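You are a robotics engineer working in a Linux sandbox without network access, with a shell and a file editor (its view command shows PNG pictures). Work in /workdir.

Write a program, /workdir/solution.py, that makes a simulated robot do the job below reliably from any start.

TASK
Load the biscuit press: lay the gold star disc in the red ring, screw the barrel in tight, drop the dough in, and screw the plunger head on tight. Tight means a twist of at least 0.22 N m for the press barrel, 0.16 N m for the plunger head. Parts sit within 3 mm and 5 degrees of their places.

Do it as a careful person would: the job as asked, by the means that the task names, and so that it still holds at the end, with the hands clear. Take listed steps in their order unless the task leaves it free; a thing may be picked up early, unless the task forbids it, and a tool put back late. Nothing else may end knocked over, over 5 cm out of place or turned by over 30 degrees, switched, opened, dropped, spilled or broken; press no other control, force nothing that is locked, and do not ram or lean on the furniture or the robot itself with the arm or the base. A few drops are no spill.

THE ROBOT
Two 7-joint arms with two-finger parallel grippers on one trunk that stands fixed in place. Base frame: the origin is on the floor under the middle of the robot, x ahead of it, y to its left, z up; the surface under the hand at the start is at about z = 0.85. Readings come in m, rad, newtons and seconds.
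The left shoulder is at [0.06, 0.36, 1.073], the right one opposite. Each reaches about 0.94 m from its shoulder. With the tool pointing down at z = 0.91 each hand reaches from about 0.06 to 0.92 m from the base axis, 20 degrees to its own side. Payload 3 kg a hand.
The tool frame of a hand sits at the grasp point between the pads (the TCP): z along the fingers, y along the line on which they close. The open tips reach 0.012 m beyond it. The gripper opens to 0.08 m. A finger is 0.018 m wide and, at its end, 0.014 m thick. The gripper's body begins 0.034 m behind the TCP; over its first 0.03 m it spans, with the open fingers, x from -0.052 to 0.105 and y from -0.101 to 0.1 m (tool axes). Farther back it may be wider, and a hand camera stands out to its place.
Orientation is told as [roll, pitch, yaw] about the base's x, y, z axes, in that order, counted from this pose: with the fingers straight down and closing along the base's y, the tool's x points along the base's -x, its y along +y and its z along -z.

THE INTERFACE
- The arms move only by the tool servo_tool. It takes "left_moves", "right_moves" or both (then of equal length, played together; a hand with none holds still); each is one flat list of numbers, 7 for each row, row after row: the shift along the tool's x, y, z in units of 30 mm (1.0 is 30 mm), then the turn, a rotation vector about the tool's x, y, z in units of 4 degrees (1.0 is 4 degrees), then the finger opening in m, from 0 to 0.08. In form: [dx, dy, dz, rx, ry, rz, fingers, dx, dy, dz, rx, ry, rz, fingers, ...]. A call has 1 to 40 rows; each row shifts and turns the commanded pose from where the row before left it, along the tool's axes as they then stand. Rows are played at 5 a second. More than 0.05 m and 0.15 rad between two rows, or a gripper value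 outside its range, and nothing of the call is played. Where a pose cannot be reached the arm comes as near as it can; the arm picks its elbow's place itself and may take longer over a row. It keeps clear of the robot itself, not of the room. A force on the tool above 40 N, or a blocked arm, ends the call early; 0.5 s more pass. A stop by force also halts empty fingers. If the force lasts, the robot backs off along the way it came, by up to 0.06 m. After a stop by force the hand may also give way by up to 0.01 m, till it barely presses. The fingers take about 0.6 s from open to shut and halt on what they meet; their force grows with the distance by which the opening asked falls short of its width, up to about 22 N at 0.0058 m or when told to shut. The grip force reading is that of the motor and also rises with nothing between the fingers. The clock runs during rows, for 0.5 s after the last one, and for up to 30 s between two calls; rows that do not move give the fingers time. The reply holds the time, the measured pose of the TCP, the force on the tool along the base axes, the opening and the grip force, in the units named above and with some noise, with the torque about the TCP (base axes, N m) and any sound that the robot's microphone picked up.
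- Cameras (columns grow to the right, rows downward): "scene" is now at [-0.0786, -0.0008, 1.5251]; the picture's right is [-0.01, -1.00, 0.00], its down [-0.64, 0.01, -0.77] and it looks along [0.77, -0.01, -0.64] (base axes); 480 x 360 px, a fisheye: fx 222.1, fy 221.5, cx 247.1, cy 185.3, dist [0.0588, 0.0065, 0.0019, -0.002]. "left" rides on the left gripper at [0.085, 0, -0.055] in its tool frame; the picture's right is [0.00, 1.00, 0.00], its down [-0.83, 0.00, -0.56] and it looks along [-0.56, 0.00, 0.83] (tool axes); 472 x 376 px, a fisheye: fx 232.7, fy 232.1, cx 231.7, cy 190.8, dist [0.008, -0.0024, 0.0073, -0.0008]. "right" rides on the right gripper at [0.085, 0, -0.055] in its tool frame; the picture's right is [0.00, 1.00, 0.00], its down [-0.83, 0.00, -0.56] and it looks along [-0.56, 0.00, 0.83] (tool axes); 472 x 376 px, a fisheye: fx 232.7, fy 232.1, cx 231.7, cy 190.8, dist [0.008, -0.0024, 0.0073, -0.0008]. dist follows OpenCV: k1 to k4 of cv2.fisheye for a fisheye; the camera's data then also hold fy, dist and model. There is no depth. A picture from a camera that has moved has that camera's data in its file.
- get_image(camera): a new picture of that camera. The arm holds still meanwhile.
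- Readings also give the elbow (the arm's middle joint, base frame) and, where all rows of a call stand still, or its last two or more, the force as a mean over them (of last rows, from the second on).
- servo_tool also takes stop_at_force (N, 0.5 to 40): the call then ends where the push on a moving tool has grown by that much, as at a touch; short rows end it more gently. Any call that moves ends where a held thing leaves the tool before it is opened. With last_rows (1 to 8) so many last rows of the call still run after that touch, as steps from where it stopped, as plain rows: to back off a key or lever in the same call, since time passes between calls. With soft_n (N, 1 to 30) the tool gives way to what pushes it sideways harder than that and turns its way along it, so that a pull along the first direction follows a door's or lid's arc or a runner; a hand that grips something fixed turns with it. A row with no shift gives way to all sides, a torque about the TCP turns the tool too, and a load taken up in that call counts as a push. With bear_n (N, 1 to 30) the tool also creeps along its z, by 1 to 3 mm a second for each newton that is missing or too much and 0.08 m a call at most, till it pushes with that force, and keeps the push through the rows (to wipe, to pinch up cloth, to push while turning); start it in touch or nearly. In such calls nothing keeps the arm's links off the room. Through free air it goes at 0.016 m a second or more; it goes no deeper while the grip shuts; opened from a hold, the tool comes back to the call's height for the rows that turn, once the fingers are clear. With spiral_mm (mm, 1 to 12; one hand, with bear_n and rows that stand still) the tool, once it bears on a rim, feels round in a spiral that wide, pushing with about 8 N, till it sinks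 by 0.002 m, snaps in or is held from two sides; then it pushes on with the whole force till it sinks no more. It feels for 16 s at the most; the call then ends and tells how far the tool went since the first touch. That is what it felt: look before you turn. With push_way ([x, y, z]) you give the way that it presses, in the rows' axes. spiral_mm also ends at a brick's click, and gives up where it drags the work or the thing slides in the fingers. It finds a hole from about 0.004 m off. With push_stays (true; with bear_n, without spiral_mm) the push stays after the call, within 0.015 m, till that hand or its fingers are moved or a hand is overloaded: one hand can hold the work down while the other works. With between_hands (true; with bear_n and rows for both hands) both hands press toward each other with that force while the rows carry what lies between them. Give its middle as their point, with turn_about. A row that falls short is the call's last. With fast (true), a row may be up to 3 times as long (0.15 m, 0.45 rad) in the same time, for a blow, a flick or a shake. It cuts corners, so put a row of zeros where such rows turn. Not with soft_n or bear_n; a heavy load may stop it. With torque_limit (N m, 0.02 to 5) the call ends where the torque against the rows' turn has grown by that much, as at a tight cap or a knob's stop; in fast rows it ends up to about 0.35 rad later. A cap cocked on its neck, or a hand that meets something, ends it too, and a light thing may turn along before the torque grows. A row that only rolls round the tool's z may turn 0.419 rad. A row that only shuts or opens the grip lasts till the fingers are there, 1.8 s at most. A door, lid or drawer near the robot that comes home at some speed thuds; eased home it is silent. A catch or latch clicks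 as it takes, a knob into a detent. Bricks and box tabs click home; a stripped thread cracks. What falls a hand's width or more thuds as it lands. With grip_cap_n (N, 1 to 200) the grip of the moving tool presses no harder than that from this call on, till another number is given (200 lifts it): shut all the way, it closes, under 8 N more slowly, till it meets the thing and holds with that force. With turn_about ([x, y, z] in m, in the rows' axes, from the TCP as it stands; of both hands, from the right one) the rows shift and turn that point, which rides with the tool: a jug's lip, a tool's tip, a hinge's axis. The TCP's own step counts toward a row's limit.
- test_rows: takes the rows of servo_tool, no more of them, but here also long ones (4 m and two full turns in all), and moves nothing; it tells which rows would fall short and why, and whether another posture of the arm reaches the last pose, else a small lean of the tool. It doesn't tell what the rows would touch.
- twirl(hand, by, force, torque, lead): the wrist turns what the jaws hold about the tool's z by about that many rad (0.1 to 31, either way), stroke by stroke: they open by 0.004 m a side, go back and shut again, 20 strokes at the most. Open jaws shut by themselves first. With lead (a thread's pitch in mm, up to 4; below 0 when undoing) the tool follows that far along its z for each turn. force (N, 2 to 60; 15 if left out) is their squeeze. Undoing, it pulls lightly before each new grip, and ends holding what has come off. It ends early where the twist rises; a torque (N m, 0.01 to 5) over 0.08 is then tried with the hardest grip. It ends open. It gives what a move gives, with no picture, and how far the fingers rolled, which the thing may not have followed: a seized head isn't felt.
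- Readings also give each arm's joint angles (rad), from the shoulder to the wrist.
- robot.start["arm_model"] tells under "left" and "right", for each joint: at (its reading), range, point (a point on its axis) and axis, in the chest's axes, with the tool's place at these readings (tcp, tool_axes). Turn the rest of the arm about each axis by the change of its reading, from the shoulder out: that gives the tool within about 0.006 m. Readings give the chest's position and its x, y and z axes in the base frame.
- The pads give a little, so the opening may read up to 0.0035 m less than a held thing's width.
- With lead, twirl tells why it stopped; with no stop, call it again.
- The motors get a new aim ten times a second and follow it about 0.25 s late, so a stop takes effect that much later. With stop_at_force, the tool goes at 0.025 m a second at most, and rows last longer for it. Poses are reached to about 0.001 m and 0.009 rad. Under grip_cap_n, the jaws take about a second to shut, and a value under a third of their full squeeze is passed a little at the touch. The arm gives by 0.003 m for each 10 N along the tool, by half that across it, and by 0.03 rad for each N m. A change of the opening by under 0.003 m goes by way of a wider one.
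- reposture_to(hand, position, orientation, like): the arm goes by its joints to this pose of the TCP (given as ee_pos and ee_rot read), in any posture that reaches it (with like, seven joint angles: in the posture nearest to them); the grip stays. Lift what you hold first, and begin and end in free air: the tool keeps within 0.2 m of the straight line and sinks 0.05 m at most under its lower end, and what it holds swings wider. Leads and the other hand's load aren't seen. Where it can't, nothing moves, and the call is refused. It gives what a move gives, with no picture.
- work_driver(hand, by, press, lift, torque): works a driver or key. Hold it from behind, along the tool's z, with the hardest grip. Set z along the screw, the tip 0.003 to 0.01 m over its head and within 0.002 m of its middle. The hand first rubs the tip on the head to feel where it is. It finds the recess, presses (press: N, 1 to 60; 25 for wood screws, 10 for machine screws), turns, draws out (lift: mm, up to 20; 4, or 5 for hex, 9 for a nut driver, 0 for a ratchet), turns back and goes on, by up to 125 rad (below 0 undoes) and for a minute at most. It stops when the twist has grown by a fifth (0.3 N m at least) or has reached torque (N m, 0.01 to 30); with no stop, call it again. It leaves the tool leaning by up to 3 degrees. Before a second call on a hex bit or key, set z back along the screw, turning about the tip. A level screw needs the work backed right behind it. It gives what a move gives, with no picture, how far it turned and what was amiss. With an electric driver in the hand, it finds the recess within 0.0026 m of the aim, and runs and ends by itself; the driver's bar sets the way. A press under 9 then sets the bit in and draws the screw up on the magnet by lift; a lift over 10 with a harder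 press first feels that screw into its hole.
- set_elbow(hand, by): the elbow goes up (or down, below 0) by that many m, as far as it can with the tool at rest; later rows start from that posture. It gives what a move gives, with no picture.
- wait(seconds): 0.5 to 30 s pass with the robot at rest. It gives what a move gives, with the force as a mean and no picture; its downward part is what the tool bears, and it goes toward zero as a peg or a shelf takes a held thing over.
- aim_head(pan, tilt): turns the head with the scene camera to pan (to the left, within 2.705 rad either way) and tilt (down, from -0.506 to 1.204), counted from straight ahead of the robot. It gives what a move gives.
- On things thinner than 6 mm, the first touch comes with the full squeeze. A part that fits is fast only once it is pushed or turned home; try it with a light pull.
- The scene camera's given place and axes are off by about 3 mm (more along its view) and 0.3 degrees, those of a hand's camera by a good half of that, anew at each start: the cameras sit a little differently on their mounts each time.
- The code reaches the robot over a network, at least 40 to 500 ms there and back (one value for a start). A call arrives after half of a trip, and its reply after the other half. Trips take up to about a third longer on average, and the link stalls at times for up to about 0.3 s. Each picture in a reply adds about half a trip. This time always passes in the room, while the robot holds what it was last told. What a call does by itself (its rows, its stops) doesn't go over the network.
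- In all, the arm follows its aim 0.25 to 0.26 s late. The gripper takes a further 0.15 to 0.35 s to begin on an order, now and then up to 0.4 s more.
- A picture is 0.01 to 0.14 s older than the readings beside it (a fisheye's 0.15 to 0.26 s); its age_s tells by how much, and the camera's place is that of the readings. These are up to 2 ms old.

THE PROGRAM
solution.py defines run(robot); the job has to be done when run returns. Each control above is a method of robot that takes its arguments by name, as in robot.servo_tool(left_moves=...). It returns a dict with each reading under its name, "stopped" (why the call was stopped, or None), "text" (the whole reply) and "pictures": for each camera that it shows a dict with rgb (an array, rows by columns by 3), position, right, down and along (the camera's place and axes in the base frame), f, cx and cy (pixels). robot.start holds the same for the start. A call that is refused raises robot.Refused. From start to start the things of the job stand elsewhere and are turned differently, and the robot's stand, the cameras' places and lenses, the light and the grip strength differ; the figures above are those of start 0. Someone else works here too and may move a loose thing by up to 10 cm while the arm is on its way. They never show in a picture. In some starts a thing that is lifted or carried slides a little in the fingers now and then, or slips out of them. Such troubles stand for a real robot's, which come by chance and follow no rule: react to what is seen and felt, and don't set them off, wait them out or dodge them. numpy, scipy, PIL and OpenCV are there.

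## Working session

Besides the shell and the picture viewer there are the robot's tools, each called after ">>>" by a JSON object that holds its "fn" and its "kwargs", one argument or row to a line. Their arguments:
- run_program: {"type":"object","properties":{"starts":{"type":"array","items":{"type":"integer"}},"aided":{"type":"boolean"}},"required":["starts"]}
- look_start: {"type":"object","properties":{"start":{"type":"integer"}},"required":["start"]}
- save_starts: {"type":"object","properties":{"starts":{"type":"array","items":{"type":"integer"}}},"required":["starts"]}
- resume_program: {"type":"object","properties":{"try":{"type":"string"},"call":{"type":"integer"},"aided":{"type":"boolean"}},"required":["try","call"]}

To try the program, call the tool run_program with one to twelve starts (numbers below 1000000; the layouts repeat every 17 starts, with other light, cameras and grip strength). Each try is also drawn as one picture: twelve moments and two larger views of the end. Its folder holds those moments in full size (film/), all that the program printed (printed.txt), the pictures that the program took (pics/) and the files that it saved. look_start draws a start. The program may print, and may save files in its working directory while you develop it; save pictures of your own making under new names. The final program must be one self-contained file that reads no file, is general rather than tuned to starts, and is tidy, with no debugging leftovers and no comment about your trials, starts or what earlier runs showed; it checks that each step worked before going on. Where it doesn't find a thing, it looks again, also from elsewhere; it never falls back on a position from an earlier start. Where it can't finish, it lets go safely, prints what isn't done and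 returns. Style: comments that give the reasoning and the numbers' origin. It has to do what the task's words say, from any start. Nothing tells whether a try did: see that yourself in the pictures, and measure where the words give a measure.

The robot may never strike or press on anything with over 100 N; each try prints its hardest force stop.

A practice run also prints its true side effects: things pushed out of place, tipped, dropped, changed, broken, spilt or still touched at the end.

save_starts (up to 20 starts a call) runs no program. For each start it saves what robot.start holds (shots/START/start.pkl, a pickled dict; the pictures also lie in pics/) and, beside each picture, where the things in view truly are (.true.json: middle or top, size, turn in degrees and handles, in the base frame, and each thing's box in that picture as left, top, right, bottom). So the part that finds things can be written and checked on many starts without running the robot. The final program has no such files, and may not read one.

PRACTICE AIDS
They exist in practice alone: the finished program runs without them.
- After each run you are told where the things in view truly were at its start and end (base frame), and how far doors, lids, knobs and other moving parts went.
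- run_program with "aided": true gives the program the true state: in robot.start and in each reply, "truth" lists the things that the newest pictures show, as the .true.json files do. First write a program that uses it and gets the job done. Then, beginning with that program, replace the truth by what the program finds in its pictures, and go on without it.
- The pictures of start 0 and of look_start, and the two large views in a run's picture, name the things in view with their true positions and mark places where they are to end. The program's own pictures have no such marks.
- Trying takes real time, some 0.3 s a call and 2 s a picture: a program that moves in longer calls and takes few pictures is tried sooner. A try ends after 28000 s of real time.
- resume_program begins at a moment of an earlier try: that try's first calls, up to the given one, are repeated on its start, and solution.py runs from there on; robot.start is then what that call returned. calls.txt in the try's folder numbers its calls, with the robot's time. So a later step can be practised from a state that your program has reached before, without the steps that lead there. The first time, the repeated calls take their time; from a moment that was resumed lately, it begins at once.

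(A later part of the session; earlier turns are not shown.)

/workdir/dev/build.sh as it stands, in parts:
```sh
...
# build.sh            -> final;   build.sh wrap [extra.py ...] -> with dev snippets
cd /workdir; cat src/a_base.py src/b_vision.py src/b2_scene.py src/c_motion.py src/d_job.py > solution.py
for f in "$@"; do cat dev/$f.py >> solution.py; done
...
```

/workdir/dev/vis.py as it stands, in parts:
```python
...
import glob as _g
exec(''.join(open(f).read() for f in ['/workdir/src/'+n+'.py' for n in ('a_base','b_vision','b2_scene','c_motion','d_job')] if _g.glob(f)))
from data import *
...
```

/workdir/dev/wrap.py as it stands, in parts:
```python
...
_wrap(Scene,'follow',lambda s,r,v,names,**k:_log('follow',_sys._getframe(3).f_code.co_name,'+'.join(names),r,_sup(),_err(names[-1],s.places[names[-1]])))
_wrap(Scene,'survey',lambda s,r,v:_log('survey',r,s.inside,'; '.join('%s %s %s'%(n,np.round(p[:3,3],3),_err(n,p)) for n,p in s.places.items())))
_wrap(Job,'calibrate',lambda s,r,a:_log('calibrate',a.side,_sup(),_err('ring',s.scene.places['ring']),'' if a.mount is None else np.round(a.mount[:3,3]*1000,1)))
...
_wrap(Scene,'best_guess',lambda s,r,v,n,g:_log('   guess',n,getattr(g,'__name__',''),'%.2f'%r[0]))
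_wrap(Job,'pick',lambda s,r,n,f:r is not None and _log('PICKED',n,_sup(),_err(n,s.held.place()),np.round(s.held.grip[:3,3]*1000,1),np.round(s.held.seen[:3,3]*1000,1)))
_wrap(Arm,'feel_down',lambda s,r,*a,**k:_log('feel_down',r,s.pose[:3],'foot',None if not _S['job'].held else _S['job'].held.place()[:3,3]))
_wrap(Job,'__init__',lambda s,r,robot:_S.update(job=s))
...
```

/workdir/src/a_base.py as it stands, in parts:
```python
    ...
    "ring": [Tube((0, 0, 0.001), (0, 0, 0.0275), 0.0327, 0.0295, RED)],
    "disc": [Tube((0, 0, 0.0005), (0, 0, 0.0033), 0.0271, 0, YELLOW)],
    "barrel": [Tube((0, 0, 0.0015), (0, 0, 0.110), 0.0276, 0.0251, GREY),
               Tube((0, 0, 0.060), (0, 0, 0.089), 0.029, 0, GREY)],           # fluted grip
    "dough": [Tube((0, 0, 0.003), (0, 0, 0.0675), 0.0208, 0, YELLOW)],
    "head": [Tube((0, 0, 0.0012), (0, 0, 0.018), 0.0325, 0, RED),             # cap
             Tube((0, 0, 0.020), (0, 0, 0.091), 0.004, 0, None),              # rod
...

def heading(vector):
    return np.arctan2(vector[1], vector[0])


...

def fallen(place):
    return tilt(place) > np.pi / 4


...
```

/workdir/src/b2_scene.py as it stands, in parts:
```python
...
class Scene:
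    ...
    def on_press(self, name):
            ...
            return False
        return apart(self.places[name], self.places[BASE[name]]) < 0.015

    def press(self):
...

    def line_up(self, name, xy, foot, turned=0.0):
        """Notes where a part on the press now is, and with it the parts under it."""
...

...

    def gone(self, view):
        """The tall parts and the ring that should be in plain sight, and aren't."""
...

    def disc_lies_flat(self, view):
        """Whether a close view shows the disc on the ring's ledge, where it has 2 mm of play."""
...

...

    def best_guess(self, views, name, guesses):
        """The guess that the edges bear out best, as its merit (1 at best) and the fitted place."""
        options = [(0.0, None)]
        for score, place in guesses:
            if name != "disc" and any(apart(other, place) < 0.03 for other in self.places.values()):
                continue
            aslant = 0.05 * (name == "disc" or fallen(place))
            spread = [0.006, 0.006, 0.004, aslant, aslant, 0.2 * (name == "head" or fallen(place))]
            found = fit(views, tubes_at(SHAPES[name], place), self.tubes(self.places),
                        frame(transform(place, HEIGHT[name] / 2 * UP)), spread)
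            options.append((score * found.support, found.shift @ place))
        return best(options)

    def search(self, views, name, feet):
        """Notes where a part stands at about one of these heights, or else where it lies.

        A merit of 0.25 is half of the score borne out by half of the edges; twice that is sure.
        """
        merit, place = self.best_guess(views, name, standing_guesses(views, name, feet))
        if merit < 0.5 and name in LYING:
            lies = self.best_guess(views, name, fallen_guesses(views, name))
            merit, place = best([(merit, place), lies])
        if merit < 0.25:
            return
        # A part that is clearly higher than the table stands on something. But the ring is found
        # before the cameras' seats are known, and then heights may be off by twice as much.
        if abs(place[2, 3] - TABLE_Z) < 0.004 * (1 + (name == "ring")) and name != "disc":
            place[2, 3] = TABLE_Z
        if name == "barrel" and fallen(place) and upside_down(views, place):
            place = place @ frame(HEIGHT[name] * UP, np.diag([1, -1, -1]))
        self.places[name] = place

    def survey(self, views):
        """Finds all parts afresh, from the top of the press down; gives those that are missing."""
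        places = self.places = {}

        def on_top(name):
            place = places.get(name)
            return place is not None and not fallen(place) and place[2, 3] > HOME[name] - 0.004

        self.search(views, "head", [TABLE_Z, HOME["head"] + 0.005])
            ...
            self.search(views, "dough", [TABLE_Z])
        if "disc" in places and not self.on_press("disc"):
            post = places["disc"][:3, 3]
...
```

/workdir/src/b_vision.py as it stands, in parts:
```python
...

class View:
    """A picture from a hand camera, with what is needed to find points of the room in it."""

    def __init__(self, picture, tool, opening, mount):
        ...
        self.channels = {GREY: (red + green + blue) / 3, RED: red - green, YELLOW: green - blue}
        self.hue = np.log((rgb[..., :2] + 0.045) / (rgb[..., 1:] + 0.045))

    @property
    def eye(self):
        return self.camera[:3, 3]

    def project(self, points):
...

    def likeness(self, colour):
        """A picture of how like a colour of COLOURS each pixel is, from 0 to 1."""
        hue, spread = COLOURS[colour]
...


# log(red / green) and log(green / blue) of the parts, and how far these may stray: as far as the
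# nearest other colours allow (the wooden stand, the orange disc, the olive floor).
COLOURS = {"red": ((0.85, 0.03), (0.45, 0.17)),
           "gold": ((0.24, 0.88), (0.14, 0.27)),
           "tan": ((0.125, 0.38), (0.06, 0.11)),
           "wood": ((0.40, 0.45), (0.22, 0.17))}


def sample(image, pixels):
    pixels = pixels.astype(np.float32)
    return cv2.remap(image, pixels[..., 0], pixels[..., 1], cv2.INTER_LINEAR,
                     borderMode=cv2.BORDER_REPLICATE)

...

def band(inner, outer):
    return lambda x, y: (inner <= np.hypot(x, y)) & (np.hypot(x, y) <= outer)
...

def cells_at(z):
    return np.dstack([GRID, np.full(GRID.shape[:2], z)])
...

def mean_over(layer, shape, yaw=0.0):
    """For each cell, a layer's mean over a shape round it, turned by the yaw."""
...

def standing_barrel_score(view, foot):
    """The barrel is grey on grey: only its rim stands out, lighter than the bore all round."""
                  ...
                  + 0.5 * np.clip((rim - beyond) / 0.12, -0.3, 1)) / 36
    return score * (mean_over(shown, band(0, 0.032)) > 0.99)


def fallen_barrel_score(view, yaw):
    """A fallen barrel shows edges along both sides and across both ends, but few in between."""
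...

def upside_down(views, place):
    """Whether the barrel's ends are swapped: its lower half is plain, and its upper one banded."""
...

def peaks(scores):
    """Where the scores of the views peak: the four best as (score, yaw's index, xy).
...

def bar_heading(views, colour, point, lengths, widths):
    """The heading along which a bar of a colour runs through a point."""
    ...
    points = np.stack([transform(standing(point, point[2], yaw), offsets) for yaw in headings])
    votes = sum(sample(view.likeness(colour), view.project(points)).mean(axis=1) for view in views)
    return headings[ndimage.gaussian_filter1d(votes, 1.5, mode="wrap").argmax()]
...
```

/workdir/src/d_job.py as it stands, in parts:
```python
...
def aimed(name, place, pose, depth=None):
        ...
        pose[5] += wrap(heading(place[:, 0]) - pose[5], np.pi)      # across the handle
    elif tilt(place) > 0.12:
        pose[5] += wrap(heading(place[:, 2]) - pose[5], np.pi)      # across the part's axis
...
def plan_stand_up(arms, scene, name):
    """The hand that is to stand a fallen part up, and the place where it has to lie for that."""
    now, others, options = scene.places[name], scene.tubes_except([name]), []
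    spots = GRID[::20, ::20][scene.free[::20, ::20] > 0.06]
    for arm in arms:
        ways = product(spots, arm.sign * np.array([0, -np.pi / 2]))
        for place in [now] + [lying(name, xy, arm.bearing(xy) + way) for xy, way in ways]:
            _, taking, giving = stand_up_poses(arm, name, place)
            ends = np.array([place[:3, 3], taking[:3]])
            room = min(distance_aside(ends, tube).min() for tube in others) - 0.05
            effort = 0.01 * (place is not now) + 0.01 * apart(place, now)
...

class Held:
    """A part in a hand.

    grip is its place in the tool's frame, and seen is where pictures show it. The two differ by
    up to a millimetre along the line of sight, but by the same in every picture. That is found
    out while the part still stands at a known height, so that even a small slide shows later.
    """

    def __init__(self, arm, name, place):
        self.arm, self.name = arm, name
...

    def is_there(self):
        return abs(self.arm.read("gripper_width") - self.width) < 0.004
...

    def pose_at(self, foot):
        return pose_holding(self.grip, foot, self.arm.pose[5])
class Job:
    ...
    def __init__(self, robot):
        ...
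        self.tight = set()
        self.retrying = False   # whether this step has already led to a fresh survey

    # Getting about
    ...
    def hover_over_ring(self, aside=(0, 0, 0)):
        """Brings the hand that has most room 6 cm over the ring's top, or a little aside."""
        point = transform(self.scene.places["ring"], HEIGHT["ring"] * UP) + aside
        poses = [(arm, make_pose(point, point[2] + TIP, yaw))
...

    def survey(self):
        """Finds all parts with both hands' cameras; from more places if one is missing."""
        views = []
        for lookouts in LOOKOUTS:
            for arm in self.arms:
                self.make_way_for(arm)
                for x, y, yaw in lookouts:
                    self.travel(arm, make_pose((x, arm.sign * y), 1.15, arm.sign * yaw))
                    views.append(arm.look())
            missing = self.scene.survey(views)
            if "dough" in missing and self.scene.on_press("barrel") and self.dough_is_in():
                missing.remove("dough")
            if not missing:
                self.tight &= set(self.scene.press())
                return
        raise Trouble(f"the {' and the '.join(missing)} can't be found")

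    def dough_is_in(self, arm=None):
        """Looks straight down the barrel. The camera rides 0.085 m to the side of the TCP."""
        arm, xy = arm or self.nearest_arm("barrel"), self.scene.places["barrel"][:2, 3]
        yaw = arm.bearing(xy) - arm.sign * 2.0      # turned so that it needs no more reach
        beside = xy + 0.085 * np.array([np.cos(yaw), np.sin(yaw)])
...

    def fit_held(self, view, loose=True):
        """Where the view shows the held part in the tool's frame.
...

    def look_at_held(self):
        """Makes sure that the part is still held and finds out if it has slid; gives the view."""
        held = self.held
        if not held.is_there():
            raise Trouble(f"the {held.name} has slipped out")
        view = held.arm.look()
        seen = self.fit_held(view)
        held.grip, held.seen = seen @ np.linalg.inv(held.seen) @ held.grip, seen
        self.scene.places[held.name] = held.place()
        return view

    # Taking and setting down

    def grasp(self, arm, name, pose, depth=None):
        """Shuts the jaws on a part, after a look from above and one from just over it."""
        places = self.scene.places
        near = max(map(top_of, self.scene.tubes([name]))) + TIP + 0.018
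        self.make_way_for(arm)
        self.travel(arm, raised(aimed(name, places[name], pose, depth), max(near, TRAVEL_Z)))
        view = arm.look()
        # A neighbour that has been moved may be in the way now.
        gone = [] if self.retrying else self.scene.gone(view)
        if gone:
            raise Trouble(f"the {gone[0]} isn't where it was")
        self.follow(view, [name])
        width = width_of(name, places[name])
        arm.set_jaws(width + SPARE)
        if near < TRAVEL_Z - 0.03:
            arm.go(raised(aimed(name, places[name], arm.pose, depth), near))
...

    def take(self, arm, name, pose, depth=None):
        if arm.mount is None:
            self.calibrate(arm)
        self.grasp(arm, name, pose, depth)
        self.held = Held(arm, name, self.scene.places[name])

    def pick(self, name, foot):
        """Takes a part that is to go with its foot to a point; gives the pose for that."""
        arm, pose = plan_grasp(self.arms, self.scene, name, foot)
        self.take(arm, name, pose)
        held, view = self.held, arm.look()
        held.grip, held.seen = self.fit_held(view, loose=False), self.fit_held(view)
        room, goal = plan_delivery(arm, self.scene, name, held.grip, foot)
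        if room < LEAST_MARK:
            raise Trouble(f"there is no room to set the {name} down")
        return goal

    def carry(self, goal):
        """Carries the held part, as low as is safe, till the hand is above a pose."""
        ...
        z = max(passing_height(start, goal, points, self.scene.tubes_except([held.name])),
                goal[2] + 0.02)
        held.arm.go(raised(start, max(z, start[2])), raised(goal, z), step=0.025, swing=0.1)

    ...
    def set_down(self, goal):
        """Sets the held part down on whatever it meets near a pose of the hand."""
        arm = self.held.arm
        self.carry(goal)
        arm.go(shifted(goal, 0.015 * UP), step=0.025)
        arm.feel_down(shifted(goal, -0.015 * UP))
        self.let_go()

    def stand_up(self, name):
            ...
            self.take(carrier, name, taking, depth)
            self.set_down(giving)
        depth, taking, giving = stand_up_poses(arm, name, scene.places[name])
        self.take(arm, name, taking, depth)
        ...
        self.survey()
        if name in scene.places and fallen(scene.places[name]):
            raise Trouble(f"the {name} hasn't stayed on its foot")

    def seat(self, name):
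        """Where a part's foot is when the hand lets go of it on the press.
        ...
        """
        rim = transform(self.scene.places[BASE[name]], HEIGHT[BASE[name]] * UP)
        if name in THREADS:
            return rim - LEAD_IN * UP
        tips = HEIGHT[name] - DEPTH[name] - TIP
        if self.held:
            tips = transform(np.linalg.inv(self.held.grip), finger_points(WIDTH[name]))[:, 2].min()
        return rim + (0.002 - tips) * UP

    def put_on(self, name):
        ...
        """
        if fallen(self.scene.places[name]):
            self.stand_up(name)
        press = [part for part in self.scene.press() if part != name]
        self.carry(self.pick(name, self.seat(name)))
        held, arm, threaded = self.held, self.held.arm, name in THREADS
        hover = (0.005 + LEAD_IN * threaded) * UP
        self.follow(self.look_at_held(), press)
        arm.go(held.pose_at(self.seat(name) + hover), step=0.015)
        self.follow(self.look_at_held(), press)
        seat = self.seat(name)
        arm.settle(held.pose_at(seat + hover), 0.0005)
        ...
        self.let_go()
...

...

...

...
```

```bash
cd /workdir; cp -r src /tmp/src_v2; cat > /tmp/ed1.py <<'EOF'
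import re
def sub(path, old, new):
    s=open(path).read(); assert s.count(old)==1,(path,old,s.count(old)); open(path,'w').write(s.replace(old,new))
def between(path, a, b, new):
    s=open(path).read(); i=s.index(a); j=s.index(b,i); open(path,'w').write(s[:i]+new+s[j:])
A,B,S,C,D=['/workdir/src/'+n for n in ('a_base.py','b_vision.py','b2_scene.py','c_motion.py','d_job.py')]
EOF
cat > /tmp/ed2.py <<'EOF'
exec(open('/tmp/ed1.py').read())
# ---- base
sub(A,'0.0033), 0.0271, 0, YELLOW','0.0033), 0.0269, 0, YELLOW')
sub(A,'0.110), 0.0276, 0.0251','0.110), 0.0277, 0.0251')
sub(A,'(0, 0, 0.0675), 0.0208, 0, YELLOW','(0, 0, 0.0675), 0.0207, 0, YELLOW')
sub(A,'0.018), 0.0325, 0, RED','0.018), 0.0327, 0, RED')
sub(A,'''def fallen(place):
''','''def upright(place):
    return tilt(place) < 0.12


def fallen(place):
''')
sub(A,'''def heading(vector):''','''def middle(name, place):
    return transform(place, HEIGHT[name] / 2 * UP)


def flipped(name, place):
    """The same place with the part's ends swapped."""
    return place @ frame(HEIGHT[name] * UP, np.diag([1, -1, -1]))


def heading(vector):''')
# ---- vision
sub(B,'''        self.hue = np.log((rgb[..., :2] + 0.045) / (rgb[..., 1:] + 0.045))
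''','''        self.hue = np.log((rgb[..., :2] + 0.045) / (rgb[..., 1:] + 0.045))
        # For each colour, how like it each pixel is, from 0 to 1.
        self.likeness = {
            colour: np.exp(-0.5 * (((self.hue - hue) / stray) ** 4).sum(-1)).astype(np.float32)
            for colour, (hue, stray) in COLOURS.items()}
''')
between(B,'''
    def likeness(self, colour):''','def sample(','\n\n')
sub(B,'''class View:''','''# log(red / green) and log(green / blue) of the parts, and how far these may stray: as far as the
# nearest other colours allow (the wooden stand, the orange disc, the olive floor).
COLOURS = {"red": ((0.85, 0.03), (0.45, 0.17)),
           "gold": ((0.24, 0.88), (0.14, 0.27)),
           "tan": ((0.125, 0.38), (0.06, 0.11)),
           "steel": ((0.0, -0.02), (0.15, 0.15)),
           "wood": ((0.40, 0.45), (0.22, 0.17))}
COLOUR = {"ring": "red", "disc": "gold", "barrel": "steel", "dough": "tan", "head": "red"}


class View:''')
between(B,'def band(inner','def cells_at','''# Level bands through a standing part: height, inner and outer radius, and weight. The part's
# colour must fill those of positive weight and be missing from the others.
BANDS = {
    "ring": [(0.026, 0.028, 0.033, 0.6), (0.008, 0.025, 0.032, 0.4), (0.027, 0.037, 0.043, -0.5)],
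    "head": [(0.018, 0.010, 0.030, 0.5), (0.099, 0, 0.006, 0.5), (0.018, 0.037, 0.043, -0.3)],
    "dough": [(0.066, 0, 0.018, 0.6), (0.015, 0, 0.018, 0.4), (0.070, 0.025, 0.031, -0.8)],
    "disc": [(0.003, 0.014, 0.025, 1.0), (0.003, 0.030, 0.036, -0.8)],
}


''')
between(B,'def mean_over(','def standing_barrel_score','''def mean_over(layer, inner, outer):
    """For each cell, a layer's mean over a band round it."""
    radius = CELL * np.hypot(*np.mgrid[-25:26, -25:26])
    band = (inner <= radius) & (radius <= outer)
    return cv2.filter2D(layer.astype(np.float32), -1, band / band.sum())


def colour_score(view, name, foot):
    """For each cell, how well the colours fit a part that stands there (about 1 at best)."""
    score = 0.0
    for height, inner, outer, weight in BANDS[name]:
        layer, shown = overhead(view, view.likeness[COLOUR[name]], foot + height)
        score += weight * mean_over(np.where(shown, layer, weight < 0), inner, outer)
    return score


''')
sub(B,'def standing_barrel_score(view, foot)','def barrel_score(view, foot)')
sub(B,'mean_over(shown, band(0, 0.032))','mean_over(shown, 0, 0.032)')
s=open(B).read(); up=s[s.index('def upside_down'):s.index('def peaks(')]
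between(B,'def fallen_barrel_score','def bar_heading','''def peaks(score, size, count):
    """The highest cells of a map, of those that top all in a square of that size round them."""
    cells = np.argwhere(score == ndimage.maximum_filter(score, size=size))
    return sorted(map(tuple, cells), key=lambda cell: -score[cell])[:count]


def standing_guesses(views, name, feet):
    """Places where a part may stand at one of these heights, each with its score.

    Only the two best views count, since the part may be hidden in the others. A score of 0.6
    still lets it pass with a third of it in glare or shadow.
    """
    for foot in feet:
        scores = [barrel_score(view, foot) if name == "barrel" else colour_score(view, name, foot)
                  for view in views]
        score = np.sort(scores, axis=0)[-2:].mean(axis=0)
        for cell in (cell for cell in peaks(score, 15, 4) if score[cell] > 0.6):
            yaw = 0.0
            if name == "head":
                yaw = bar_heading(views, "red", np.r_[GRID[cell], foot + 0.099],
                                  np.arange(0.008, 0.028, 0.004), [0])
            yield score[cell], standing(GRID[cell], foot, yaw)
    if name == "ring":      # With the disc in it, it shows more gold than red.
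        for score, place in standing_guesses(views, "disc", [LEDGE]):
            yield score, standing(place[:2, 3])


def contrast(view, name, points, outwards):
    """How clearly a part ends at points of its silhouette (0 to 1), and which ones are in sight."""
    likeness, grey = view.likeness[COLOUR[name]], view.channels[GREY]
    steps = (-0.003, 0.003) if name == "barrel" else (-0.004, 0.006)
    inner, outer = (view.project(points + step * outwards) for step in steps)
    if name == "barrel":
        # On the steel table only the grey changes, and more across an edge than along it.
        edge, along = (inner + outer) / 2, (outer - inner)[..., ::-1] * [0.5, -0.5]
        change = (np.abs(sample(grey, inner) - sample(grey, outer))
                  - np.abs(sample(grey, edge + along) - sample(grey, edge - along)))
        ends = np.clip(change / 0.12, 0, 1)
    else:
        ends = 1 - sample(likeness, outer)
    return sample(likeness, inner) * ends, view.shows(points, outer)


# Points round a tube's silhouette, five on each side and end: the angle from one side towards the
# far end, and the share of the way along the tube.
CONTOUR = np.array([(side, along) for side in (0, np.pi) for along in np.linspace(0.1, 0.9, 5)]
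                   + [(way * angle, way > 0) for way in (-1, 1)
                      for angle in np.linspace(0.8, np.pi - 0.8, 5)])


def contour_scores(views, name, places):
    """For many places of a part at once, how well it stands out on all four sides (0 to 1)."""
    angle, along = CONTOUR[:, :1], CONTOUR[:, 1:]
    scores = []
    for tube in (tube for tube in SHAPES[name][::2]):       # not the rod, nor the fluted grip
        start, end = (places[:, None, :3] @ np.r_[point, 1] for point in (tube.start, tube.end))
        axis, total, count = unit(end - start), 0, 0
        for view in views:
            sight = unit(view.eye - (start + end) / 2)
            side = unit(np.cross(axis, sight))
            out = np.cos(angle) * side + np.sin(angle) * np.cross(sight, side)
            radial = unit(out - (out * axis).sum(-1, keepdims=True) * axis)
            points = start + along * (end - start) + tube.radius * radial
            clear, shown = contrast(view, name, points, out)
            total, count = total + clear * shown, count + shown
        sides = (total / np.maximum(count, 0.6 * len(views))).reshape(-1, 4, 5).mean(axis=2)
        above_table = np.minimum(start, end)[:, 0, 2] > TABLE_Z - 0.005
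        scores.append((sides + 0.01).prod(axis=1) ** 0.25 * above_table)
    return np.mean(scores, axis=0)


def loose_guesses(views, name):
    """Places where a part may have come to rest in any posture, each with its score.

    The table is scanned for it standing and lying. The best places are then bettered by trial, in
    ever smaller steps, since it may as well lean on something.
    """
    cells, postures = GRID[::4, ::4], [standing((0, 0), TABLE_Z + 0.01)]
    if name in LYING:       # Only the head's ends differ in outline.
        yaws = HEADINGS[::2] if name == "head" else HEADINGS[HEADINGS < np.pi]
        postures += [lying(name, np.zeros(2), yaw) for yaw in yaws]
    places = np.tile(postures, (*cells.shape[:2], 1, 1, 1))
    places[..., :2, 3] += cells[:, :, None]
    scores = np.array([contour_scores(views, name, row.reshape(-1, 4, 4)) for row in places])
    scores = scores.reshape(places.shape[:3])
    # The head turns about its cap, which is what shows most of it.
    pivot = frame(UP * (0.009 if name == "head" else HEIGHT[name] / 2))
    swing = (1.0, 1.0, 1.5) if name == "head" else (0.4, 0.4, 0.0)
    random, trials = np.random.default_rng(0), 2000
    for cell in peaks(scores.max(axis=2), 7, 5):
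        kept = places[cell][[scores[cell].argmax()]]
        for size in (1.0, 1.0, 0.7, 0.5, 0.35, 0.25, 0.15):
            reach = size * random.random((trials, 1)) * random.normal(size=(trials, 6))
            steps = np.tile(np.eye(4), (trials, 1, 1))
            steps[:, :3, 3], steps[:, :3, :3] = 0.02 * reach[:, :3], turn(swing * reach[:, 3:])
            tried = random.choice(kept, trials) @ pivot @ steps @ np.linalg.inv(pivot)
            marks = contour_scores(views, name, tried)
            kept = tried[np.argsort(-marks)[:30]]
        yield marks.max(), kept[0]


'''+up)
sub(B,'view.likeness(colour), view','view.likeness[colour], view')
sub(B,'for tube in (tube for tube in SHAPES[name][::2]):       # not','for tube in SHAPES[name][::2]:      # not')
# ---- scene
sub(S,'''        return apart(self.places[name], self.places[BASE[name]]) < 0.015
''','''        place = self.places[name]
        return apart(place, self.places[BASE[name]]) < 0.015 and (upright(place) or name == "disc")
''')
sub(S,'''    def line_up(''','''    def toppled(self):
        return [name for name in LYING if name in self.places and fallen(self.places[name])]

    def line_up(''')
between(S,'    def gone(self','    def disc_lies_flat','''    def is_gone(self, view, name):
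        """Whether a part should be in plain sight, and isn't."""
        found = fit([view], self.tubes([name]), self.tubes_except([name]), self.places[name],
                    [0.003, 0.003, 0, 0, 0, 0])
        return found.in_sight > 0.5 and found.support < 0.3

''')
between(S,'    def best_guess(','        if "disc" in places and not self.on_press','''    def best_guess(self, views, name, guesses):
        """The guess that the edges bear out best, as its merit (1 at best) and the fitted place."""
        taken = [place for place in self.places.values() if upright(place) and name != "disc"]
        options = [(0.0, None)]
        for score, place in guesses:
            if upright(place) and any(apart(other, place) < 0.03 for other in taken):
                continue
            aslant = 0.1 if tilt(place) > 0 else 0.05 * (name == "disc")
            spread = [0.006, 0.006, 0.004, aslant, aslant, 0.2 * (name == "head" or fallen(place))]
            found = fit(views, tubes_at(SHAPES[name], place), self.tubes(self.places),
                        frame(middle(name, place)), spread)
            options.append((score * found.support, found.shift @ place))
        return best(options)

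    def search(self, views, name, feet, thorough):
        """Notes where a part stands at about one of these heights; if thorough, in any posture.

        A merit of 0.25 is half of the score borne out by half of the edges; twice that is sure.
        """
        merit, place = self.best_guess(views, name, standing_guesses(views, name, feet))
        if merit < 0.5 and thorough:
            loose = self.best_guess(views, name, loose_guesses(views, name))
            merit, place = best([(merit, place), loose])
        if merit < (0.25 if thorough else 0.4):
            return
        if name == "barrel" and fallen(place):
            place = flipped(name, place) if upside_down(views, place) else place
        elif name != "head" and place[2, 2] < 0:
            place = flipped(name, place)
        # A part that is clearly higher than the table stands on something. But the ring is found
        # before the cameras' seats are known, and then heights may be off by twice as much.
        on_table = abs(place[2, 3] - TABLE_Z) < 0.004 * (1 + (name == "ring"))
        if on_table and upright(place) and name != "disc":
            place = standing(middle(name, place), yaw=heading(place[:, 0]))
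        self.places[name] = place

    def survey(self, views, thorough):
        """Finds all parts afresh, from the top of the press down; gives those that are missing."""
        places = self.places = {}
        search = partial(self.search, views, thorough=thorough)

        def on_top(name):
            place = places.get(name)
            return place is not None and upright(place) and place[2, 3] > HOME[name] - 0.004

        search("head", [TABLE_Z, HOME["head"] + 0.005])
        if on_top("head"):
            places["barrel"] = standing(places["head"][:2, 3], HOME["barrel"])
        else:
            search("barrel", [TABLE_Z, HOME["barrel"] + 0.005])
        if on_top("barrel"):
            places["ring"] = standing(places["barrel"][:2, 3])
            self.inside.add("disc")
        else:
            self.inside.clear()
            search("ring", [TABLE_Z])
            search("disc", [POST_TOP, LEDGE, TABLE_Z])
        if "dough" not in self.inside:
            search("dough", [TABLE_Z])
''')
EOF
python /tmp/ed2.py && dev/build.sh && cat dev/vis.py dev/t_plan.py
```

```text
1592 solution.py
import sys; sys.path.insert(0,'/workdir/dev')
import glob as _g
exec(''.join(open(f).read() for f in ['/workdir/src/'+n+'.py' for n in ('a_base','b_vision','b2_scene','c_motion','d_job')] if _g.glob(f)))
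from data import *
np.set_printoptions(suppress=True,precision=2,linewidth=200)
def view(l,mount=np.eye(4)): return View(load(l['file']),tool_frame(np.array(l['pose'])),l['w'],mount)
def tplace(l,n):
    t=l['T'][n]; return standing(t['centre'][:2],(t['foot_top_z'][0]+t['foot_top_z'][1]-HEIGHT[n])/2,np.radians(t['yaw']))
def overlay(v,tubes,screens,reach=0.003,size=400,pad=12):
    P,o,w,_,g,_=measure(v,tubes,screens,reach); uv=v.project(P)
    if not len(P): return np.zeros((size,size,3),np.uint8)
    c=(uv.max(0)+uv.min(0))/2; h=(uv.max(0)-uv.min(0)).max()/2+pad; s=size/(2*h)
    M=np.array([[s,0,size/2-s*c[0]],[0,s,size/2-s*c[1]]])
    im=cv2.warpAffine((np.clip(v.rgb/2.2,0,1)**0.7*255).astype(np.uint8),M,(size,size),flags=cv2.INTER_CUBIC)
    e=v.project(P+g/(g*g).sum(1)[:,None]*o[:,None])
    for a,b,ww in zip(uv,e,w):
        cv2.circle(im,tuple(int(x) for x in M@np.r_[a,1]),1,(0,255,0),-1)
        if ww>0.1: cv2.circle(im,tuple(int(x) for x in M@np.r_[b,1]),1,(0,120,255),-1)
    return im
def sheet(ims,c,path='/tmp/m.png'):
    ims=list(ims)+[ims[0]*0]*(-len(ims)%c)
    Image.fromarray(np.vstack([np.hstack(ims[i:i+c]) for i in range(0,len(ims),c)])).save(path)
import pickle
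ST=pickle.load(open('/workdir/shots/0/start.pkl','rb')); ARMS=[Arm(None,h,ST) for h in ('left','right')]
def mview(l): return view(l,np.eye(4) if l['mount'] is None else np.array(l['mount']))
def surveys(run):
    """groups of 4 consecutive survey looks"""
    L=looks('/workdir/runs/'+run); S=[l for l in L if l['tag']=='survey']; return [S[i:i+4] for i in range(0,len(S)-3,4)]
def unpack(t):
    sc=Scene(); sc.places=dict(t[0]); sc.stand=[Tube(*x) for x in t[1]]; sc.free=t[2]; sc.inside=set(t[3]) if len(t)>3 else set(); return sc
_CAM=frame([.085,0,-.055],np.column_stack([[0,1,0],unit(np.array([-.83,0,-.56])),unit(np.array([-.56,0,.83]))]))
def pview(f,w=.08,mount=np.eye(4)):
    p=load(f); g=frame(p['position'],np.column_stack([unit(np.array(p[k])) for k in('right','down','along')]))
    return View(p,g@np.linalg.inv(_CAM),w,mount)
def pics(run): return [f for f in sorted(glob.glob('/workdir/runs/'+run+'/pics/*.png')) if '/000_' not in f]
def crop(v,c,r,size=400):
    uv=v.project(np.array([c])).ravel(); h=r*232/np.linalg.norm(np.array(c)-v.eye); s=size/(2*h)
    return cv2.warpAffine((np.clip(v.rgb/2.2,0,1)**0.7*255).astype(np.uint8),np.array([[s,0,size/2-s*uv[0]],[0,s,size/2-s*uv[1]]]),(size,size),flags=cv2.INTER_CUBIC)
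CAMF=_CAM
from vis import *
import time,pickle
st=pickle.load(open('../shots/0/start.pkl','rb')); arms=[Arm(None,h,st) for h in ('left','right')]
_bg=Scene.best_guess; M=[]
def bg(s,v,n,g):
    r=_bg(s,v,n,g); M.append('%s%s %.2f'%(n,'~' if 'fallen' in g.__name__ else '',r[0])); return r
Scene.best_guess=bg
ims=[];S=[]
for r in RUNS[int(sys.argv[1]):int(sys.argv[2])]:
    M.clear()
    L=looks(r); V=[view(l) for l in L[:4]]; P={n:tplace(L[3],n) for n in NAMES}; t0=time.time()
    sc=Scene(); miss=sc.survey(V); t1=time.time()-t0
    err=max(np.linalg.norm((sc.places[n]-P[n])[:3,3]) for n in sc.places)
    S.append(pickle.dumps((sc.places,[tuple(t) for t in sc.stand],sc.free)))
    im=(np.clip(np.median([overhead(v,v.rgb,TABLE_Z)[0] for v in V],0)/2,0,1)*255).astype(np.uint8).copy()
    im[sc.free==0,2]=255
    spot=work_spot(arms,sc); out=[]
    def pl(n,foot):
        try:
            a,p=plan_grasp(arms,sc,n,foot); out.append('%s %s %s'%(n,a.side[0],p[3:5] if p[3:5].any() else ''))
        except Trouble as e: out.append(n+' FAIL')
    if spot is not None: pl('ring',np.r_[spot,.85]); sc.places['ring']=standing(spot)
    xy=sc.places['ring'][:2,3]; c=tuple(int(v) for v in ((xy-GRID[0,0])/CELL)[::-1]); cv2.circle(im,c,16,(0,255,0) if spot is None else (255,255,0),1)
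    pl('disc',np.r_[xy,.8845]); del sc.places['disc']
    pl('barrel',np.r_[xy,.874]); sc.places['barrel']=standing(xy,.865)
    pl('dough',np.r_[xy,.933]); del sc.places['dough']
    pl('head',np.r_[xy,.972])
    print(r[-2:],miss,'err %.1f'%(err*1000),'%.0fs %.0fs'%(t1,time.time()-t0-t1),spot,' | '.join(out),M,flush=True)
    ims.append(im[::-1,::-1][40:-10,90:-90])
pickle.dump(S,open('scenes.pkl','wb'))
sheet(ims,4)
```

```bash
cd /workdir; cat > /tmp/ed3.py <<'EOF'
exec(open('/tmp/ed1.py').read())
sub(D,'elif tilt(place) > 0.12:','elif not upright(place):')
sub(D,'''    spots = GRID[::20, ::20][scene.free[::20, ::20] > 0.06]
    for arm in arms:
        ways = product(spots, arm.sign * np.array([0, -np.pi / 2]))
        for place in [now] + [lying(name, xy, arm.bearing(xy) + way) for xy, way in ways]:
''','''    spots = GRID[::20, ::20][scene.free[::20, ::20] > 0.06]
    height, angle = LYING[name]
    here = [now] if abs(tilt(now) - angle) < 0.1 and now[2, 3] < TABLE_Z + height + 0.004 else []
    for arm in arms:
        ways = product(spots, arm.sign * np.array([0, -np.pi / 2]))
        for place in here + [lying(name, xy, arm.bearing(xy) + way) for xy, way in ways]:
''')
sub(D,'''    """The hand that is to stand a fallen part up, and the place where it has to lie for that."""
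''','''    """The hand that is to stand a fallen part up, and the place where it has to lie for that.

    It can stay where it is only if it lies flat on the table.
    """
''')
between(D,'class Held:','    def is_there','''class Held:
    """A part in a hand. grip is its place in the tool's frame."""

    def __init__(self, arm, name, place):
        self.arm, self.name = arm, name
        self.taken_at, self.width = arm.pose, arm.read("gripper_width")
        self.grip = self.first_grip = np.linalg.inv(arm.tool) @ place

''')
sub(D,'''    def pose_at(self, foot):''','''    def least_height(self):
        """The foot's height by the pictures or, if that is lower, by the way it was taken."""
        return min((self.arm.tool @ grip)[2, 3] for grip in (self.grip, self.first_grip))

    def pose_at(self, foot):''')
sub(D,'''        self.retrying = False   # whether this step has already led to a fresh survey
''','''        self.missed = set()     # the parts that were found gone from beside the hand's way
''')
between(D,'    def survey(self):','    def dough_is_in','''    def survey(self):
        """Finds all parts with both hands' cameras; more thoroughly if one is missing.

        A part that has toppled may hide another, which is then sought once it stands again.
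        """
        views = []
        for lookouts in LOOKOUTS:
            for arm in self.arms:
                self.make_way_for(arm)
                for x, y, yaw in lookouts:
                    self.travel(arm, make_pose((x, arm.sign * y), 1.15, arm.sign * yaw))
                    views.append(arm.look())
            missing = self.scene.survey(views, thorough=lookouts is LOOKOUTS[-1])
            if "dough" in missing and self.scene.on_press("barrel") and self.dough_is_in():
                missing.remove("dough")
            if not missing or self.scene.toppled():
                self.tight &= set(self.scene.press())
                return
        raise Trouble(f"the {' and the '.join(missing)} can't be found")

''')
between(D,'    def fit_held(','    # Taking and setting down','''    def look_at_held(self):
        """Makes sure that the part is still held and finds out if it has slid; gives the view.

        The pads fix it across the jaws, but it may slide and turn between them.
        """
        held, name = self.held, self.held.name
        if not held.is_there():
            raise Trouble(f"the {name} has slipped out")
        view = held.arm.look()
        found = fit([view], tubes_at(SHAPES[name], held.place()), self.scene.tubes_except([name]),
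                    view.tool, [0.004, 0.001, 0.005, 0.04, 0.06, 0.03 * (name == "head")])
        if found.support < 0.45:
            raise Trouble(f"the {name} doesn't sit in the hand as it should")
        self.scene.places[name] = found.shift @ held.place()
        held.grip = np.linalg.inv(view.tool) @ self.scene.places[name]
        return view

    def check_neighbours(self, view, name):
        """A part that someone has moved may be in the hand's way now.

        Each is reported once at most, so that a part which is hard to see can't hold the job up.
        """
        for other in sorted(set(self.scene.places) - {name, "disc"} - self.missed):
            if self.scene.is_gone(view, other):
                self.missed.add(other)
                raise Trouble(f"the {other} isn't where it was")

''')
between(D,'        # A neighbour that has been moved','        self.follow(view, [name])\n        width','        self.check_neighbours(view, name)\n')
between(D,'    def take(self','    def carry(','''    def take(self, arm, name, pose, depth=None):
        self.grasp(arm, name, pose, depth)
        self.held = Held(arm, name, self.scene.places[name])

    def pick(self, name, foot):
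        """Takes a part that is to go with its foot to a point; gives the pose for that."""
        arm, pose = plan_grasp(self.arms, self.scene, name, foot)
        if arm.mount is None:
            self.calibrate(arm)
        self.take(arm, name, pose)
        room, goal = plan_delivery(arm, self.scene, name, self.held.grip, foot)
        if room < LEAST_MARK:
            raise Trouble(f"there is no room to set the {name} down")
        return goal

''')
sub(D,'''        """Sets the held part down on whatever it meets near a pose of the hand."""
        arm = self.held.arm
        self.carry(goal)
        arm.go(shifted(goal, 0.015 * UP), step=0.025)
        arm.feel_down(shifted(goal, -0.015 * UP))
''','''        """Sets the held part down on whatever it meets within 3 cm of a pose of the hand."""
        arm = self.held.arm
        self.carry(goal)
        arm.go(shifted(goal, 0.03 * UP), step=0.025)
        arm.feel_down(shifted(goal, -0.03 * UP))
''')
sub(D,'goal[2] + 0.02)\n','goal[2] + 0.02)\n')
between(D,'''            self.set_down(giving)
        depth, taking''','        depth, taking, giving = stand_up_poses(arm, name, scene','''            # Set down a little askew, a head that lay with its handle on end rolls onto its side.
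            self.set_down(giving + [0, 0, 0, 0.25 * (name == "head"), 0, 0])
            scene.places[name] = place
''')
sub(D,'''        if name in scene.places and fallen(scene.places[name]):
''','''        if name in scene.toppled():
''')
between(D,'''        if fallen(self.scene.places[name]):
            self.stand_up(name)''','    # The steps','''        press = [part for part in self.scene.press() if part != name]
        self.carry(self.pick(name, self.seat(name)))
        held, arm, threaded = self.held, self.held.arm, name in THREADS
        self.follow(self.look_at_held(), press)
        arm.go(held.pose_at(self.rim(name) + 0.005 * UP), step=0.015)
        self.follow(self.look_at_held(), press)
        seat = self.seat(name)
        arm.settle(held.pose_at(self.rim(name) + 0.005 * UP), 0.0005)
        arm.feel_down(held.pose_at(seat - 0.008 * threaded * UP))
        # Stopped by the rim, a thread is 3 mm too high, and the dough 4 cm.
        if held.least_height() > seat[2] + (0.002 if threaded else 0.01):
            raise Trouble(f"the {name} doesn't go into the {BASE[name]}")
        self.let_go()
        return arm

''')
sub(D,'''        self.follow(self.look_at_held(), press)
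        arm.go(held.pose_at(self.rim(name) + 0.005 * UP), step=0.015)
        self.follow(self.look_at_held(), press)
        seat = self.seat(name)
        arm.settle(held.pose_at(self.rim(name) + 0.005 * UP), 0.0005)
''','''        hover = (max(self.rim(name)[2] - self.seat(name)[2], 0) + 0.005) * UP
        self.follow(self.look_at_held(), press)
        arm.go(held.pose_at(self.seat(name) + hover), step=0.015)
        self.follow(self.look_at_held(), press)
        seat = self.seat(name)
        arm.settle(held.pose_at(seat + hover), 0.0005)
''')
sub(D,'''    def seat(self, name):''','''    def rim(self, name):
        """The middle of the rim that a part goes in by."""
        return transform(self.scene.places[BASE[name]], HEIGHT[BASE[name]] * UP)

    def seat(self, name):''')
sub(D,'''        rim = transform(self.scene.places[BASE[name]], HEIGHT[BASE[name]] * UP)
        if name in THREADS:
            return rim - LEAD_IN * UP
''','''        if name in THREADS:
            return self.rim(name) - LEAD_IN * UP
''')
sub(D,'return rim + (0.002 - tips) * UP','return self.rim(name) + (0.002 - tips) * UP')
sub(D,'point = transform(self.scene.places["ring"], HEIGHT["ring"] * UP) + aside','point = self.rim("disc") + aside')
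between(D,'''                if in_doubt:
                    self.back_off()''','    def withdraw','''                if in_doubt:
                    self.back_off()
                    self.survey()
                    in_doubt = False
                elif self.scene.toppled():
                    self.stand_up(self.scene.toppled()[0])
                else:
                    words, step = self.steps_left()[0]
                    step()
                    print(f"Done: {words}.")
            except self.mishaps as trouble:
                print(f"Looking again, because {trouble}.")
                troubles += 1
                in_doubt = True

''')
# dev wrapper
W='/workdir/dev/wrap.py'
sub(W,"lambda s,r,v:_log('survey',r","lambda s,r,v,thorough:_log('survey',thorough,r")
sub(W,",np.round(s.held.seen[:3,3]*1000,1)))","))")
sub(W,"_S['job'].held.place()[:3,3]))","(_S['job'].held.name,_S['job'].held.place()[:3,3],round(float((s.tool@_S['job'].held.first_grip)[2,3]),4))))")
EOF
python /tmp/ed3.py && dev/build.sh && cat > dev/t_cases.py <<'EOF'
from cases import *
import time
_bg=Scene.best_guess; M=[]
def bg(s,v,n,g):
    r=_bg(s,v,n,g); M.append('%s%s %.2f'%(n[:2],'~' if 'loose' in g.__name__ else '',r[0])); return r
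Scene.best_guess=bg
half=int(sys.argv[1]); only=sys.argv[2].split(',') if len(sys.argv)>2 else None
for c,(lab,V,T) in enumerate(cases()):
    if only and lab[-2:] not in only: continue
    if not only and c%2!=half: continue
    for W,th in ((V[:4],False),(V,True)):
        M.clear(); t0=time.time(); sc=Scene(); miss=sc.survey(W,th)
        out=[]
        for n,p in sc.places.items():
            if n not in T: continue
            e=np.linalg.norm(middle(n,p)-T[n][0])*1000
            if e>3 or T[n][1]>3 or tilt(p)>.05: out.append('%s %.0fmm %.0f/%.0f'%(n,e,np.degrees(tilt(p)),T[n][1]))
        print(lab,len(W),int(th),'%.0fs'%(time.time()-t0),miss,sc.inside or '',out,' '.join(M),flush=True)
        if not miss: break
EOF
cd dev; (python t_cases.py 0 > /tmp/c0.txt 2>&1 &) ; python t_cases.py 1 > /tmp/c1.txt 2>&1; sleep 20; cat /tmp/c0.txt /tmp/c1.txt
```

```text
1602 solution.py
Still running in the background as job /tmp/bash_jobs.1000/3af9395c4eb1 (pid 7353).
```

```bash
cat /tmp/c0.txt /tmp/c1.txt
```

```text
start27 4 0 4s ['dough', 'head'] {'disc'} [] he 0.00 ba 0.44 do 0.20
start27 4 1 73s [] {'disc'} ['head 3mm 107/108', 'dough 2mm 85/90'] he 0.00 he~ 0.77 ba 0.44 ba~ 0.12 do 0.20 do~ 0.82
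start35 4 0 7s []  ['disc 4mm 16/26'] he 0.79 ba 0.70 ri 0.80 di 0.86 do 0.82
start41 4 0 4s ['dough', 'head'] {'disc'} [] he 0.13 ba 0.60 do 0.00
start41 4 1 55s ['dough'] {'disc'} ['head 2mm 107/108'] he 0.13 he~ 0.81 ba 0.60 do 0.00 do~ 0.04
start47 4 0 5s ['dough', 'head'] {'disc'} [] he 0.00 ba 0.53 do 0.00
start47 4 1 67s ['dough'] {'disc'} ['head 2mm 107/108'] he 0.00 he~ 0.80 ba 0.53 do 0.00 do~ 0.04
start50 4 0 10s ['head']  [] he 0.00 ba 0.69 ri 0.72 di 0.97 do 0.81
start50 10 1 107s []  ['head 1mm 23/23'] he 0.23 he~ 0.65 ba 0.60 ri 0.72 di 0.94 do 0.75
start52 4 0 9s []  [] he 0.75 ba 0.68 ri 0.71 di 0.92 do 0.79
start55 4 0 9s ['barrel', 'head']  [] he 0.00 ba 0.00 ri 0.76 di 0.93 do 0.84
start55 10 1 188s ['barrel']  ['head 2mm 107/107'] he 0.00 he~ 0.80 ba 0.00 ba~ 0.12 ri 0.73 di 0.94 do 0.78
start59 4 0 9s ['barrel', 'head']  ['disc 1mm 10/14'] he 0.00 ba 0.00 ri 0.78 di 0.95 do 0.72
start34 4 0 6s ['barrel']  [] he 0.74 ba 0.00 ri 0.83 di 0.95 do 0.77
start34 4 1 25s []  ['barrel 2mm 90/90'] he 0.74 ba 0.00 ba~ 0.52 ri 0.83 di 0.95 do 0.77
start37 4 0 7s []  [] he 0.82 ba 0.60 ri 0.79 di 0.87 do 0.79
start46 4 0 5s ['dough'] {'disc'} [] he 0.80 ba 0.68 do 0.00
start46 4 1 19s [] {'disc'} ['dough 1mm 89/90'] he 0.80 ba 0.68 do 0.00 do~ 0.93
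start47 4 0 4s ['dough', 'head'] {'disc'} [] he 0.09 ba 0.49 do 0.00
start47 4 1 76s ['dough'] {'disc'} ['head 2mm 108/108'] he 0.09 he~ 0.83 ba 0.49 ba~ 0.28 do 0.00 do~ 0.07
start51 4 0 8s ['barrel', 'head']  ['disc 2mm 13/18'] he 0.00 ba 0.00 ri 0.79 di 0.73 do 0.81
start51 10 1 164s []  ['head 1mm 108/108', 'barrel 2mm 91/90', 'disc 1mm 18/18', 'dough 4mm 0/0'] he 0.00 he~ 0.69 ba 0.00 ba~ 0.28 ri 0.76 di 0.72 do 0.79
start54 4 0 8s ['head']  [] he 0.00 ba 0.61 ri 0.79 di 0.97 do 0.81
start54 10 1 124s []  ['head 1mm 108/108'] he 0.00 he~ 0.83 ba 0.75 ri 0.81 di 0.96 do 0.87
start58 4 0 9s ['dough', 'head']  [] he 0.08 ba 0.55 ri 0.65 di 0.97 do 0.00
```

```bash
sleep 330; tail -n +15 /tmp/c0.txt; tail -n +12 /tmp/c1.txt; cd /workdir/dev; python cases.py
```

```text
121 4 0 8s ['ring', 'disc', 'barrel']  [] he 0.70 ba 0.00 ri 0.00 di 0.00 do 0.76
121 4 1 42s ['disc', 'barrel']  ['ring 318mm 14/0'] he 0.70 ba 0.00 ba~ 0.22 ri 0.00 ri~ 0.47 di 0.00 di~ 0.12 do 0.76
start58 4 0 9s ['dough', 'head']  [] he 0.08 ba 0.55 ri 0.65 di 0.97 do 0.00
start58 10 1 193s []  ['head 3mm 100/100', 'dough 1mm 74/75'] he 0.06 he~ 0.64 ba 0.52 ri 0.66 di 0.95 do 0.09 do~ 0.57
119 4 0 9s ['barrel']  ['disc 3mm 0/0'] he 0.81 ba 0.00 ri 0.91 di 0.94 do 0.77
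119 4 1 30s []  ['barrel 3mm 91/90', 'disc 3mm 0/0'] he 0.81 ba 0.00 ba~ 0.44 ri 0.91 di 0.94 do 0.77
105 4 0 5s ['dough', 'head'] {'disc'} [] he 0.00 ba 0.49 do 0.00
105 4 1 87s ['dough'] {'disc'} ['head 2mm 91/90'] he 0.00 he~ 0.42 ba 0.49 ba~ 0.18 do 0.00 do~ 0.08
start27 4 {'dough': (array([0.61, 0.  , 0.87]), 90), 'head': (array([ 0.52, -0.39,  0.87]), 108)}
start34 4 {'barrel': (array([0.66, 0.  , 0.88]), 90)}
start35 4 {'disc': (array([0.7 , 0.2 , 0.86]), 26)}
start37 4 {'disc': (array([0.67, 0.1 , 0.85]), 0)}
start41 4 {'head': (array([ 0.82, -0.19,  0.87]), 108)}
start46 4 {'dough': (array([0.7 , 0.1 , 0.87]), 90)}
start47 4 {'head': (array([ 0.74, -0.04,  0.87]), 108)}
start47 4 {'head': (array([ 0.74, -0.11,  0.87]), 108)}
start50 10 {'head': (array([0.65, 0.01, 0.91]), 23)}
start51 10 {'disc': (array([0.65, 0.25, 0.87]), 18), 'barrel': (array([0.79, 0.3 , 0.88]), 90), 'dough': (array([ 0.55, -0.04,  0.89]), 0), 'head': (array([ 0.77, -0.02,  0.87]), 108)}
start52 10 {}
start54 10 {'head': (array([0.58, 0.19, 0.87]), 108)}
start55 10 {'disc': (array([0.73, 0.25, 0.85]), 0), 'barrel': (array([ 0.08, -0.3 ,  0.03]), 90), 'head': (array([0.77, 0.14, 0.87]), 107)}
start58 10 {'dough': (array([ 0.72, -0.02,  0.88]), 75), 'head': (array([0.72, 0.01, 0.88]), 100)}
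start59 10 {'disc': (array([0.55, 0.21, 0.86]), 14), 'barrel': (array([0.5 , 0.04, 0.89]), 99), 'head': (array([0.69, 0.05, 0.87]), 108)}
119 4 {'barrel': (array([ 0.58, -0.36,  0.88]), 90)}
121 4 {'barrel': (array([ 0.59, -0.04,  0.9 ]), 110)}
105 4 {'head': (array([0.72, 0.14, 0.88]), 90)}
```

```bash
cd /workdir/dev; tail -n 3 /tmp/c0.txt; cat > t_any.py <<'EOF'
from cases import *
import time
half=int(sys.argv[1]); n=sys.argv[2]; only=sys.argv[3].split(',')
for c,(lab,V,T) in enumerate([c for c in cases() if c[0][-2:] in only]):
    if c%2!=half: continue
    t=T[n]; t0=time.time(); out=[]
    for s,p in loose_guesses(V,n):
        f=fit(V,tubes_at(SHAPES[n],p),[],frame(middle(n,p)),[.006,.006,.004,.1,.1,.2]); q=f.shift@p
        e=np.linalg.norm(middle(n,q)-t[0])
        out.append('%s%.2f*%.2f=%.2f'%('[%.0fmm %.0f] '%(e*1000,np.degrees(tilt(q))) if e<.04 else str(middle(n,q)),s,f.support,s*f.support))
    print(lab,n,t[1],len(V),'%.0fs'%(time.time()-t0),' | '.join(out),flush=True)
EOF
(python t_any.py 0 barrel 34,51,55,59,19,21 > /tmp/c0.txt 2>&1 &) ; python t_any.py 1 barrel 34,51,55,59,19,21 > /tmp/c1.txt 2>&1; python t_any.py 0 ring 21; sleep 30; cat /tmp/c0.txt /tmp/c1.txt
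```

```text
start59 10 1 186s []  ['head 2mm 107/108', 'barrel 1mm 99/99', 'disc 0mm 14/14'] he 0.00 he~ 0.72 ba 0.00 ba~ 0.36 ri 0.73 di 0.90 do 0.67
121 4 0 8s ['ring', 'disc', 'barrel']  [] he 0.70 ba 0.00 ri 0.00 di 0.00 do 0.76
121 4 1 42s ['disc', 'barrel']  ['ring 318mm 14/0'] he 0.70 ba 0.00 ba~ 0.22 ri 0.00 ri~ 0.47 di 0.00 di~ 0.12 do 0.76
121 ring 0 4 5s [ 0.81 -0.3   0.86]0.81*0.66=0.54 | [ 0.91 -0.42  0.87]0.42*0.52=0.22 | [2mm 52] 0.49*0.45=0.22 | [ 0.91 -0.42  0.87]0.42*0.49=0.21 | [2mm 55] 0.50*0.44=0.22
start34 barrel 90 4 21s [2mm 90] 0.77*0.67=0.52 | [ 0.89 -0.03  0.87]0.59*0.27=0.16 | [ 0.9  -0.02  0.88]0.49*0.28=0.14 | [ 0.54 -0.02  0.88]0.59*0.18=0.10 | [ 0.95 -0.01  0.88]0.45*0.21=0.09
start55 barrel 90 10 52s [ 0.98 -0.05  0.87]0.44*0.27=0.12 | [ 0.9  -0.07  0.88]0.44*0.18=0.08 | [ 0.95 -0.04  0.9 ]0.47*0.15=0.07 | [ 0.97 -0.12  0.89]0.42*0.28=0.12 | [0.85 0.19 0.9 ]0.40*0.19=0.08
119 barrel 90 4 19s [3mm 91] 0.85*0.52=0.44 | [ 0.87 -0.05  0.88]0.53*0.25=0.13 | [ 0.54 -0.04  0.88]0.60*0.19=0.11 | [0.9  0.03 0.89]0.51*0.26=0.13 | [0.94 0.03 0.89]0.53*0.32=0.17
start51 barrel 90 10 52s [2mm 91] 0.56*0.50=0.28 | [0.9  0.26 0.87]0.48*0.25=0.12 | [0.91 0.3  0.87]0.49*0.29=0.14 | [ 0.98 -0.    0.87]0.46*0.30=0.14 | [ 0.87 -0.04  0.88]0.41*0.21=0.09
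start59 barrel 99 10 47s [1mm 99] 0.65*0.56=0.36 | [ 0.92 -0.    0.88]0.44*0.23=0.10 | [0.84 0.   0.88]0.41*0.15=0.06 | [ 0.85 -0.02  0.86]0.40*0.20=0.08 | [0.78 0.26 0.88]0.38*0.24=0.09
121 barrel 110 4 20s [4mm 52] 0.80*0.28=0.22 | [ 0.59 -0.11  0.88]0.68*0.27=0.18 | [0.56 0.03 0.87]0.52*0.23=0.12 | [ 0.95 -0.12  0.92]0.60*0.16=0.10 | [ 0.91 -0.12  0.91]0.55*0.24=0.13
```

```bash
cd /workdir/dev; cat > /tmp/v.py <<'EOF'
import sys; sys.path.insert(0,'/workdir/dev')
from cases import *
for lab,V,T in cases():
    if lab=='121':
        ims=[crop(v,[.61,-.04,.89],.09,400) for v in V]
        res=[]
        for s,p in list(loose_guesses(V,'barrel'))[:1]:
            print(s,p, np.degrees(tilt(p)))
            ims+=[overlay(v,tubes_at(SHAPES['barrel'],p),[],pad=25) for v in V]
        sheet(ims,4)
EOF
python /tmp/v.py; grep -i -A12 "truly\|at its end\|end:" /workdir/runs/037_start121/*.txt | head -40; ls /workdir/runs/037_start121
```

```text
0.7993120606278679 [[-0.38 -0.45  0.81  0.54]
 [ 0.92 -0.22  0.31 -0.07]
 [ 0.04  0.87  0.5   0.87]
 [ 0.    0.    0.    1.  ]] 60.21084878701677
calls.txt
film
film.png
pics
printed.txt
solution.py
```

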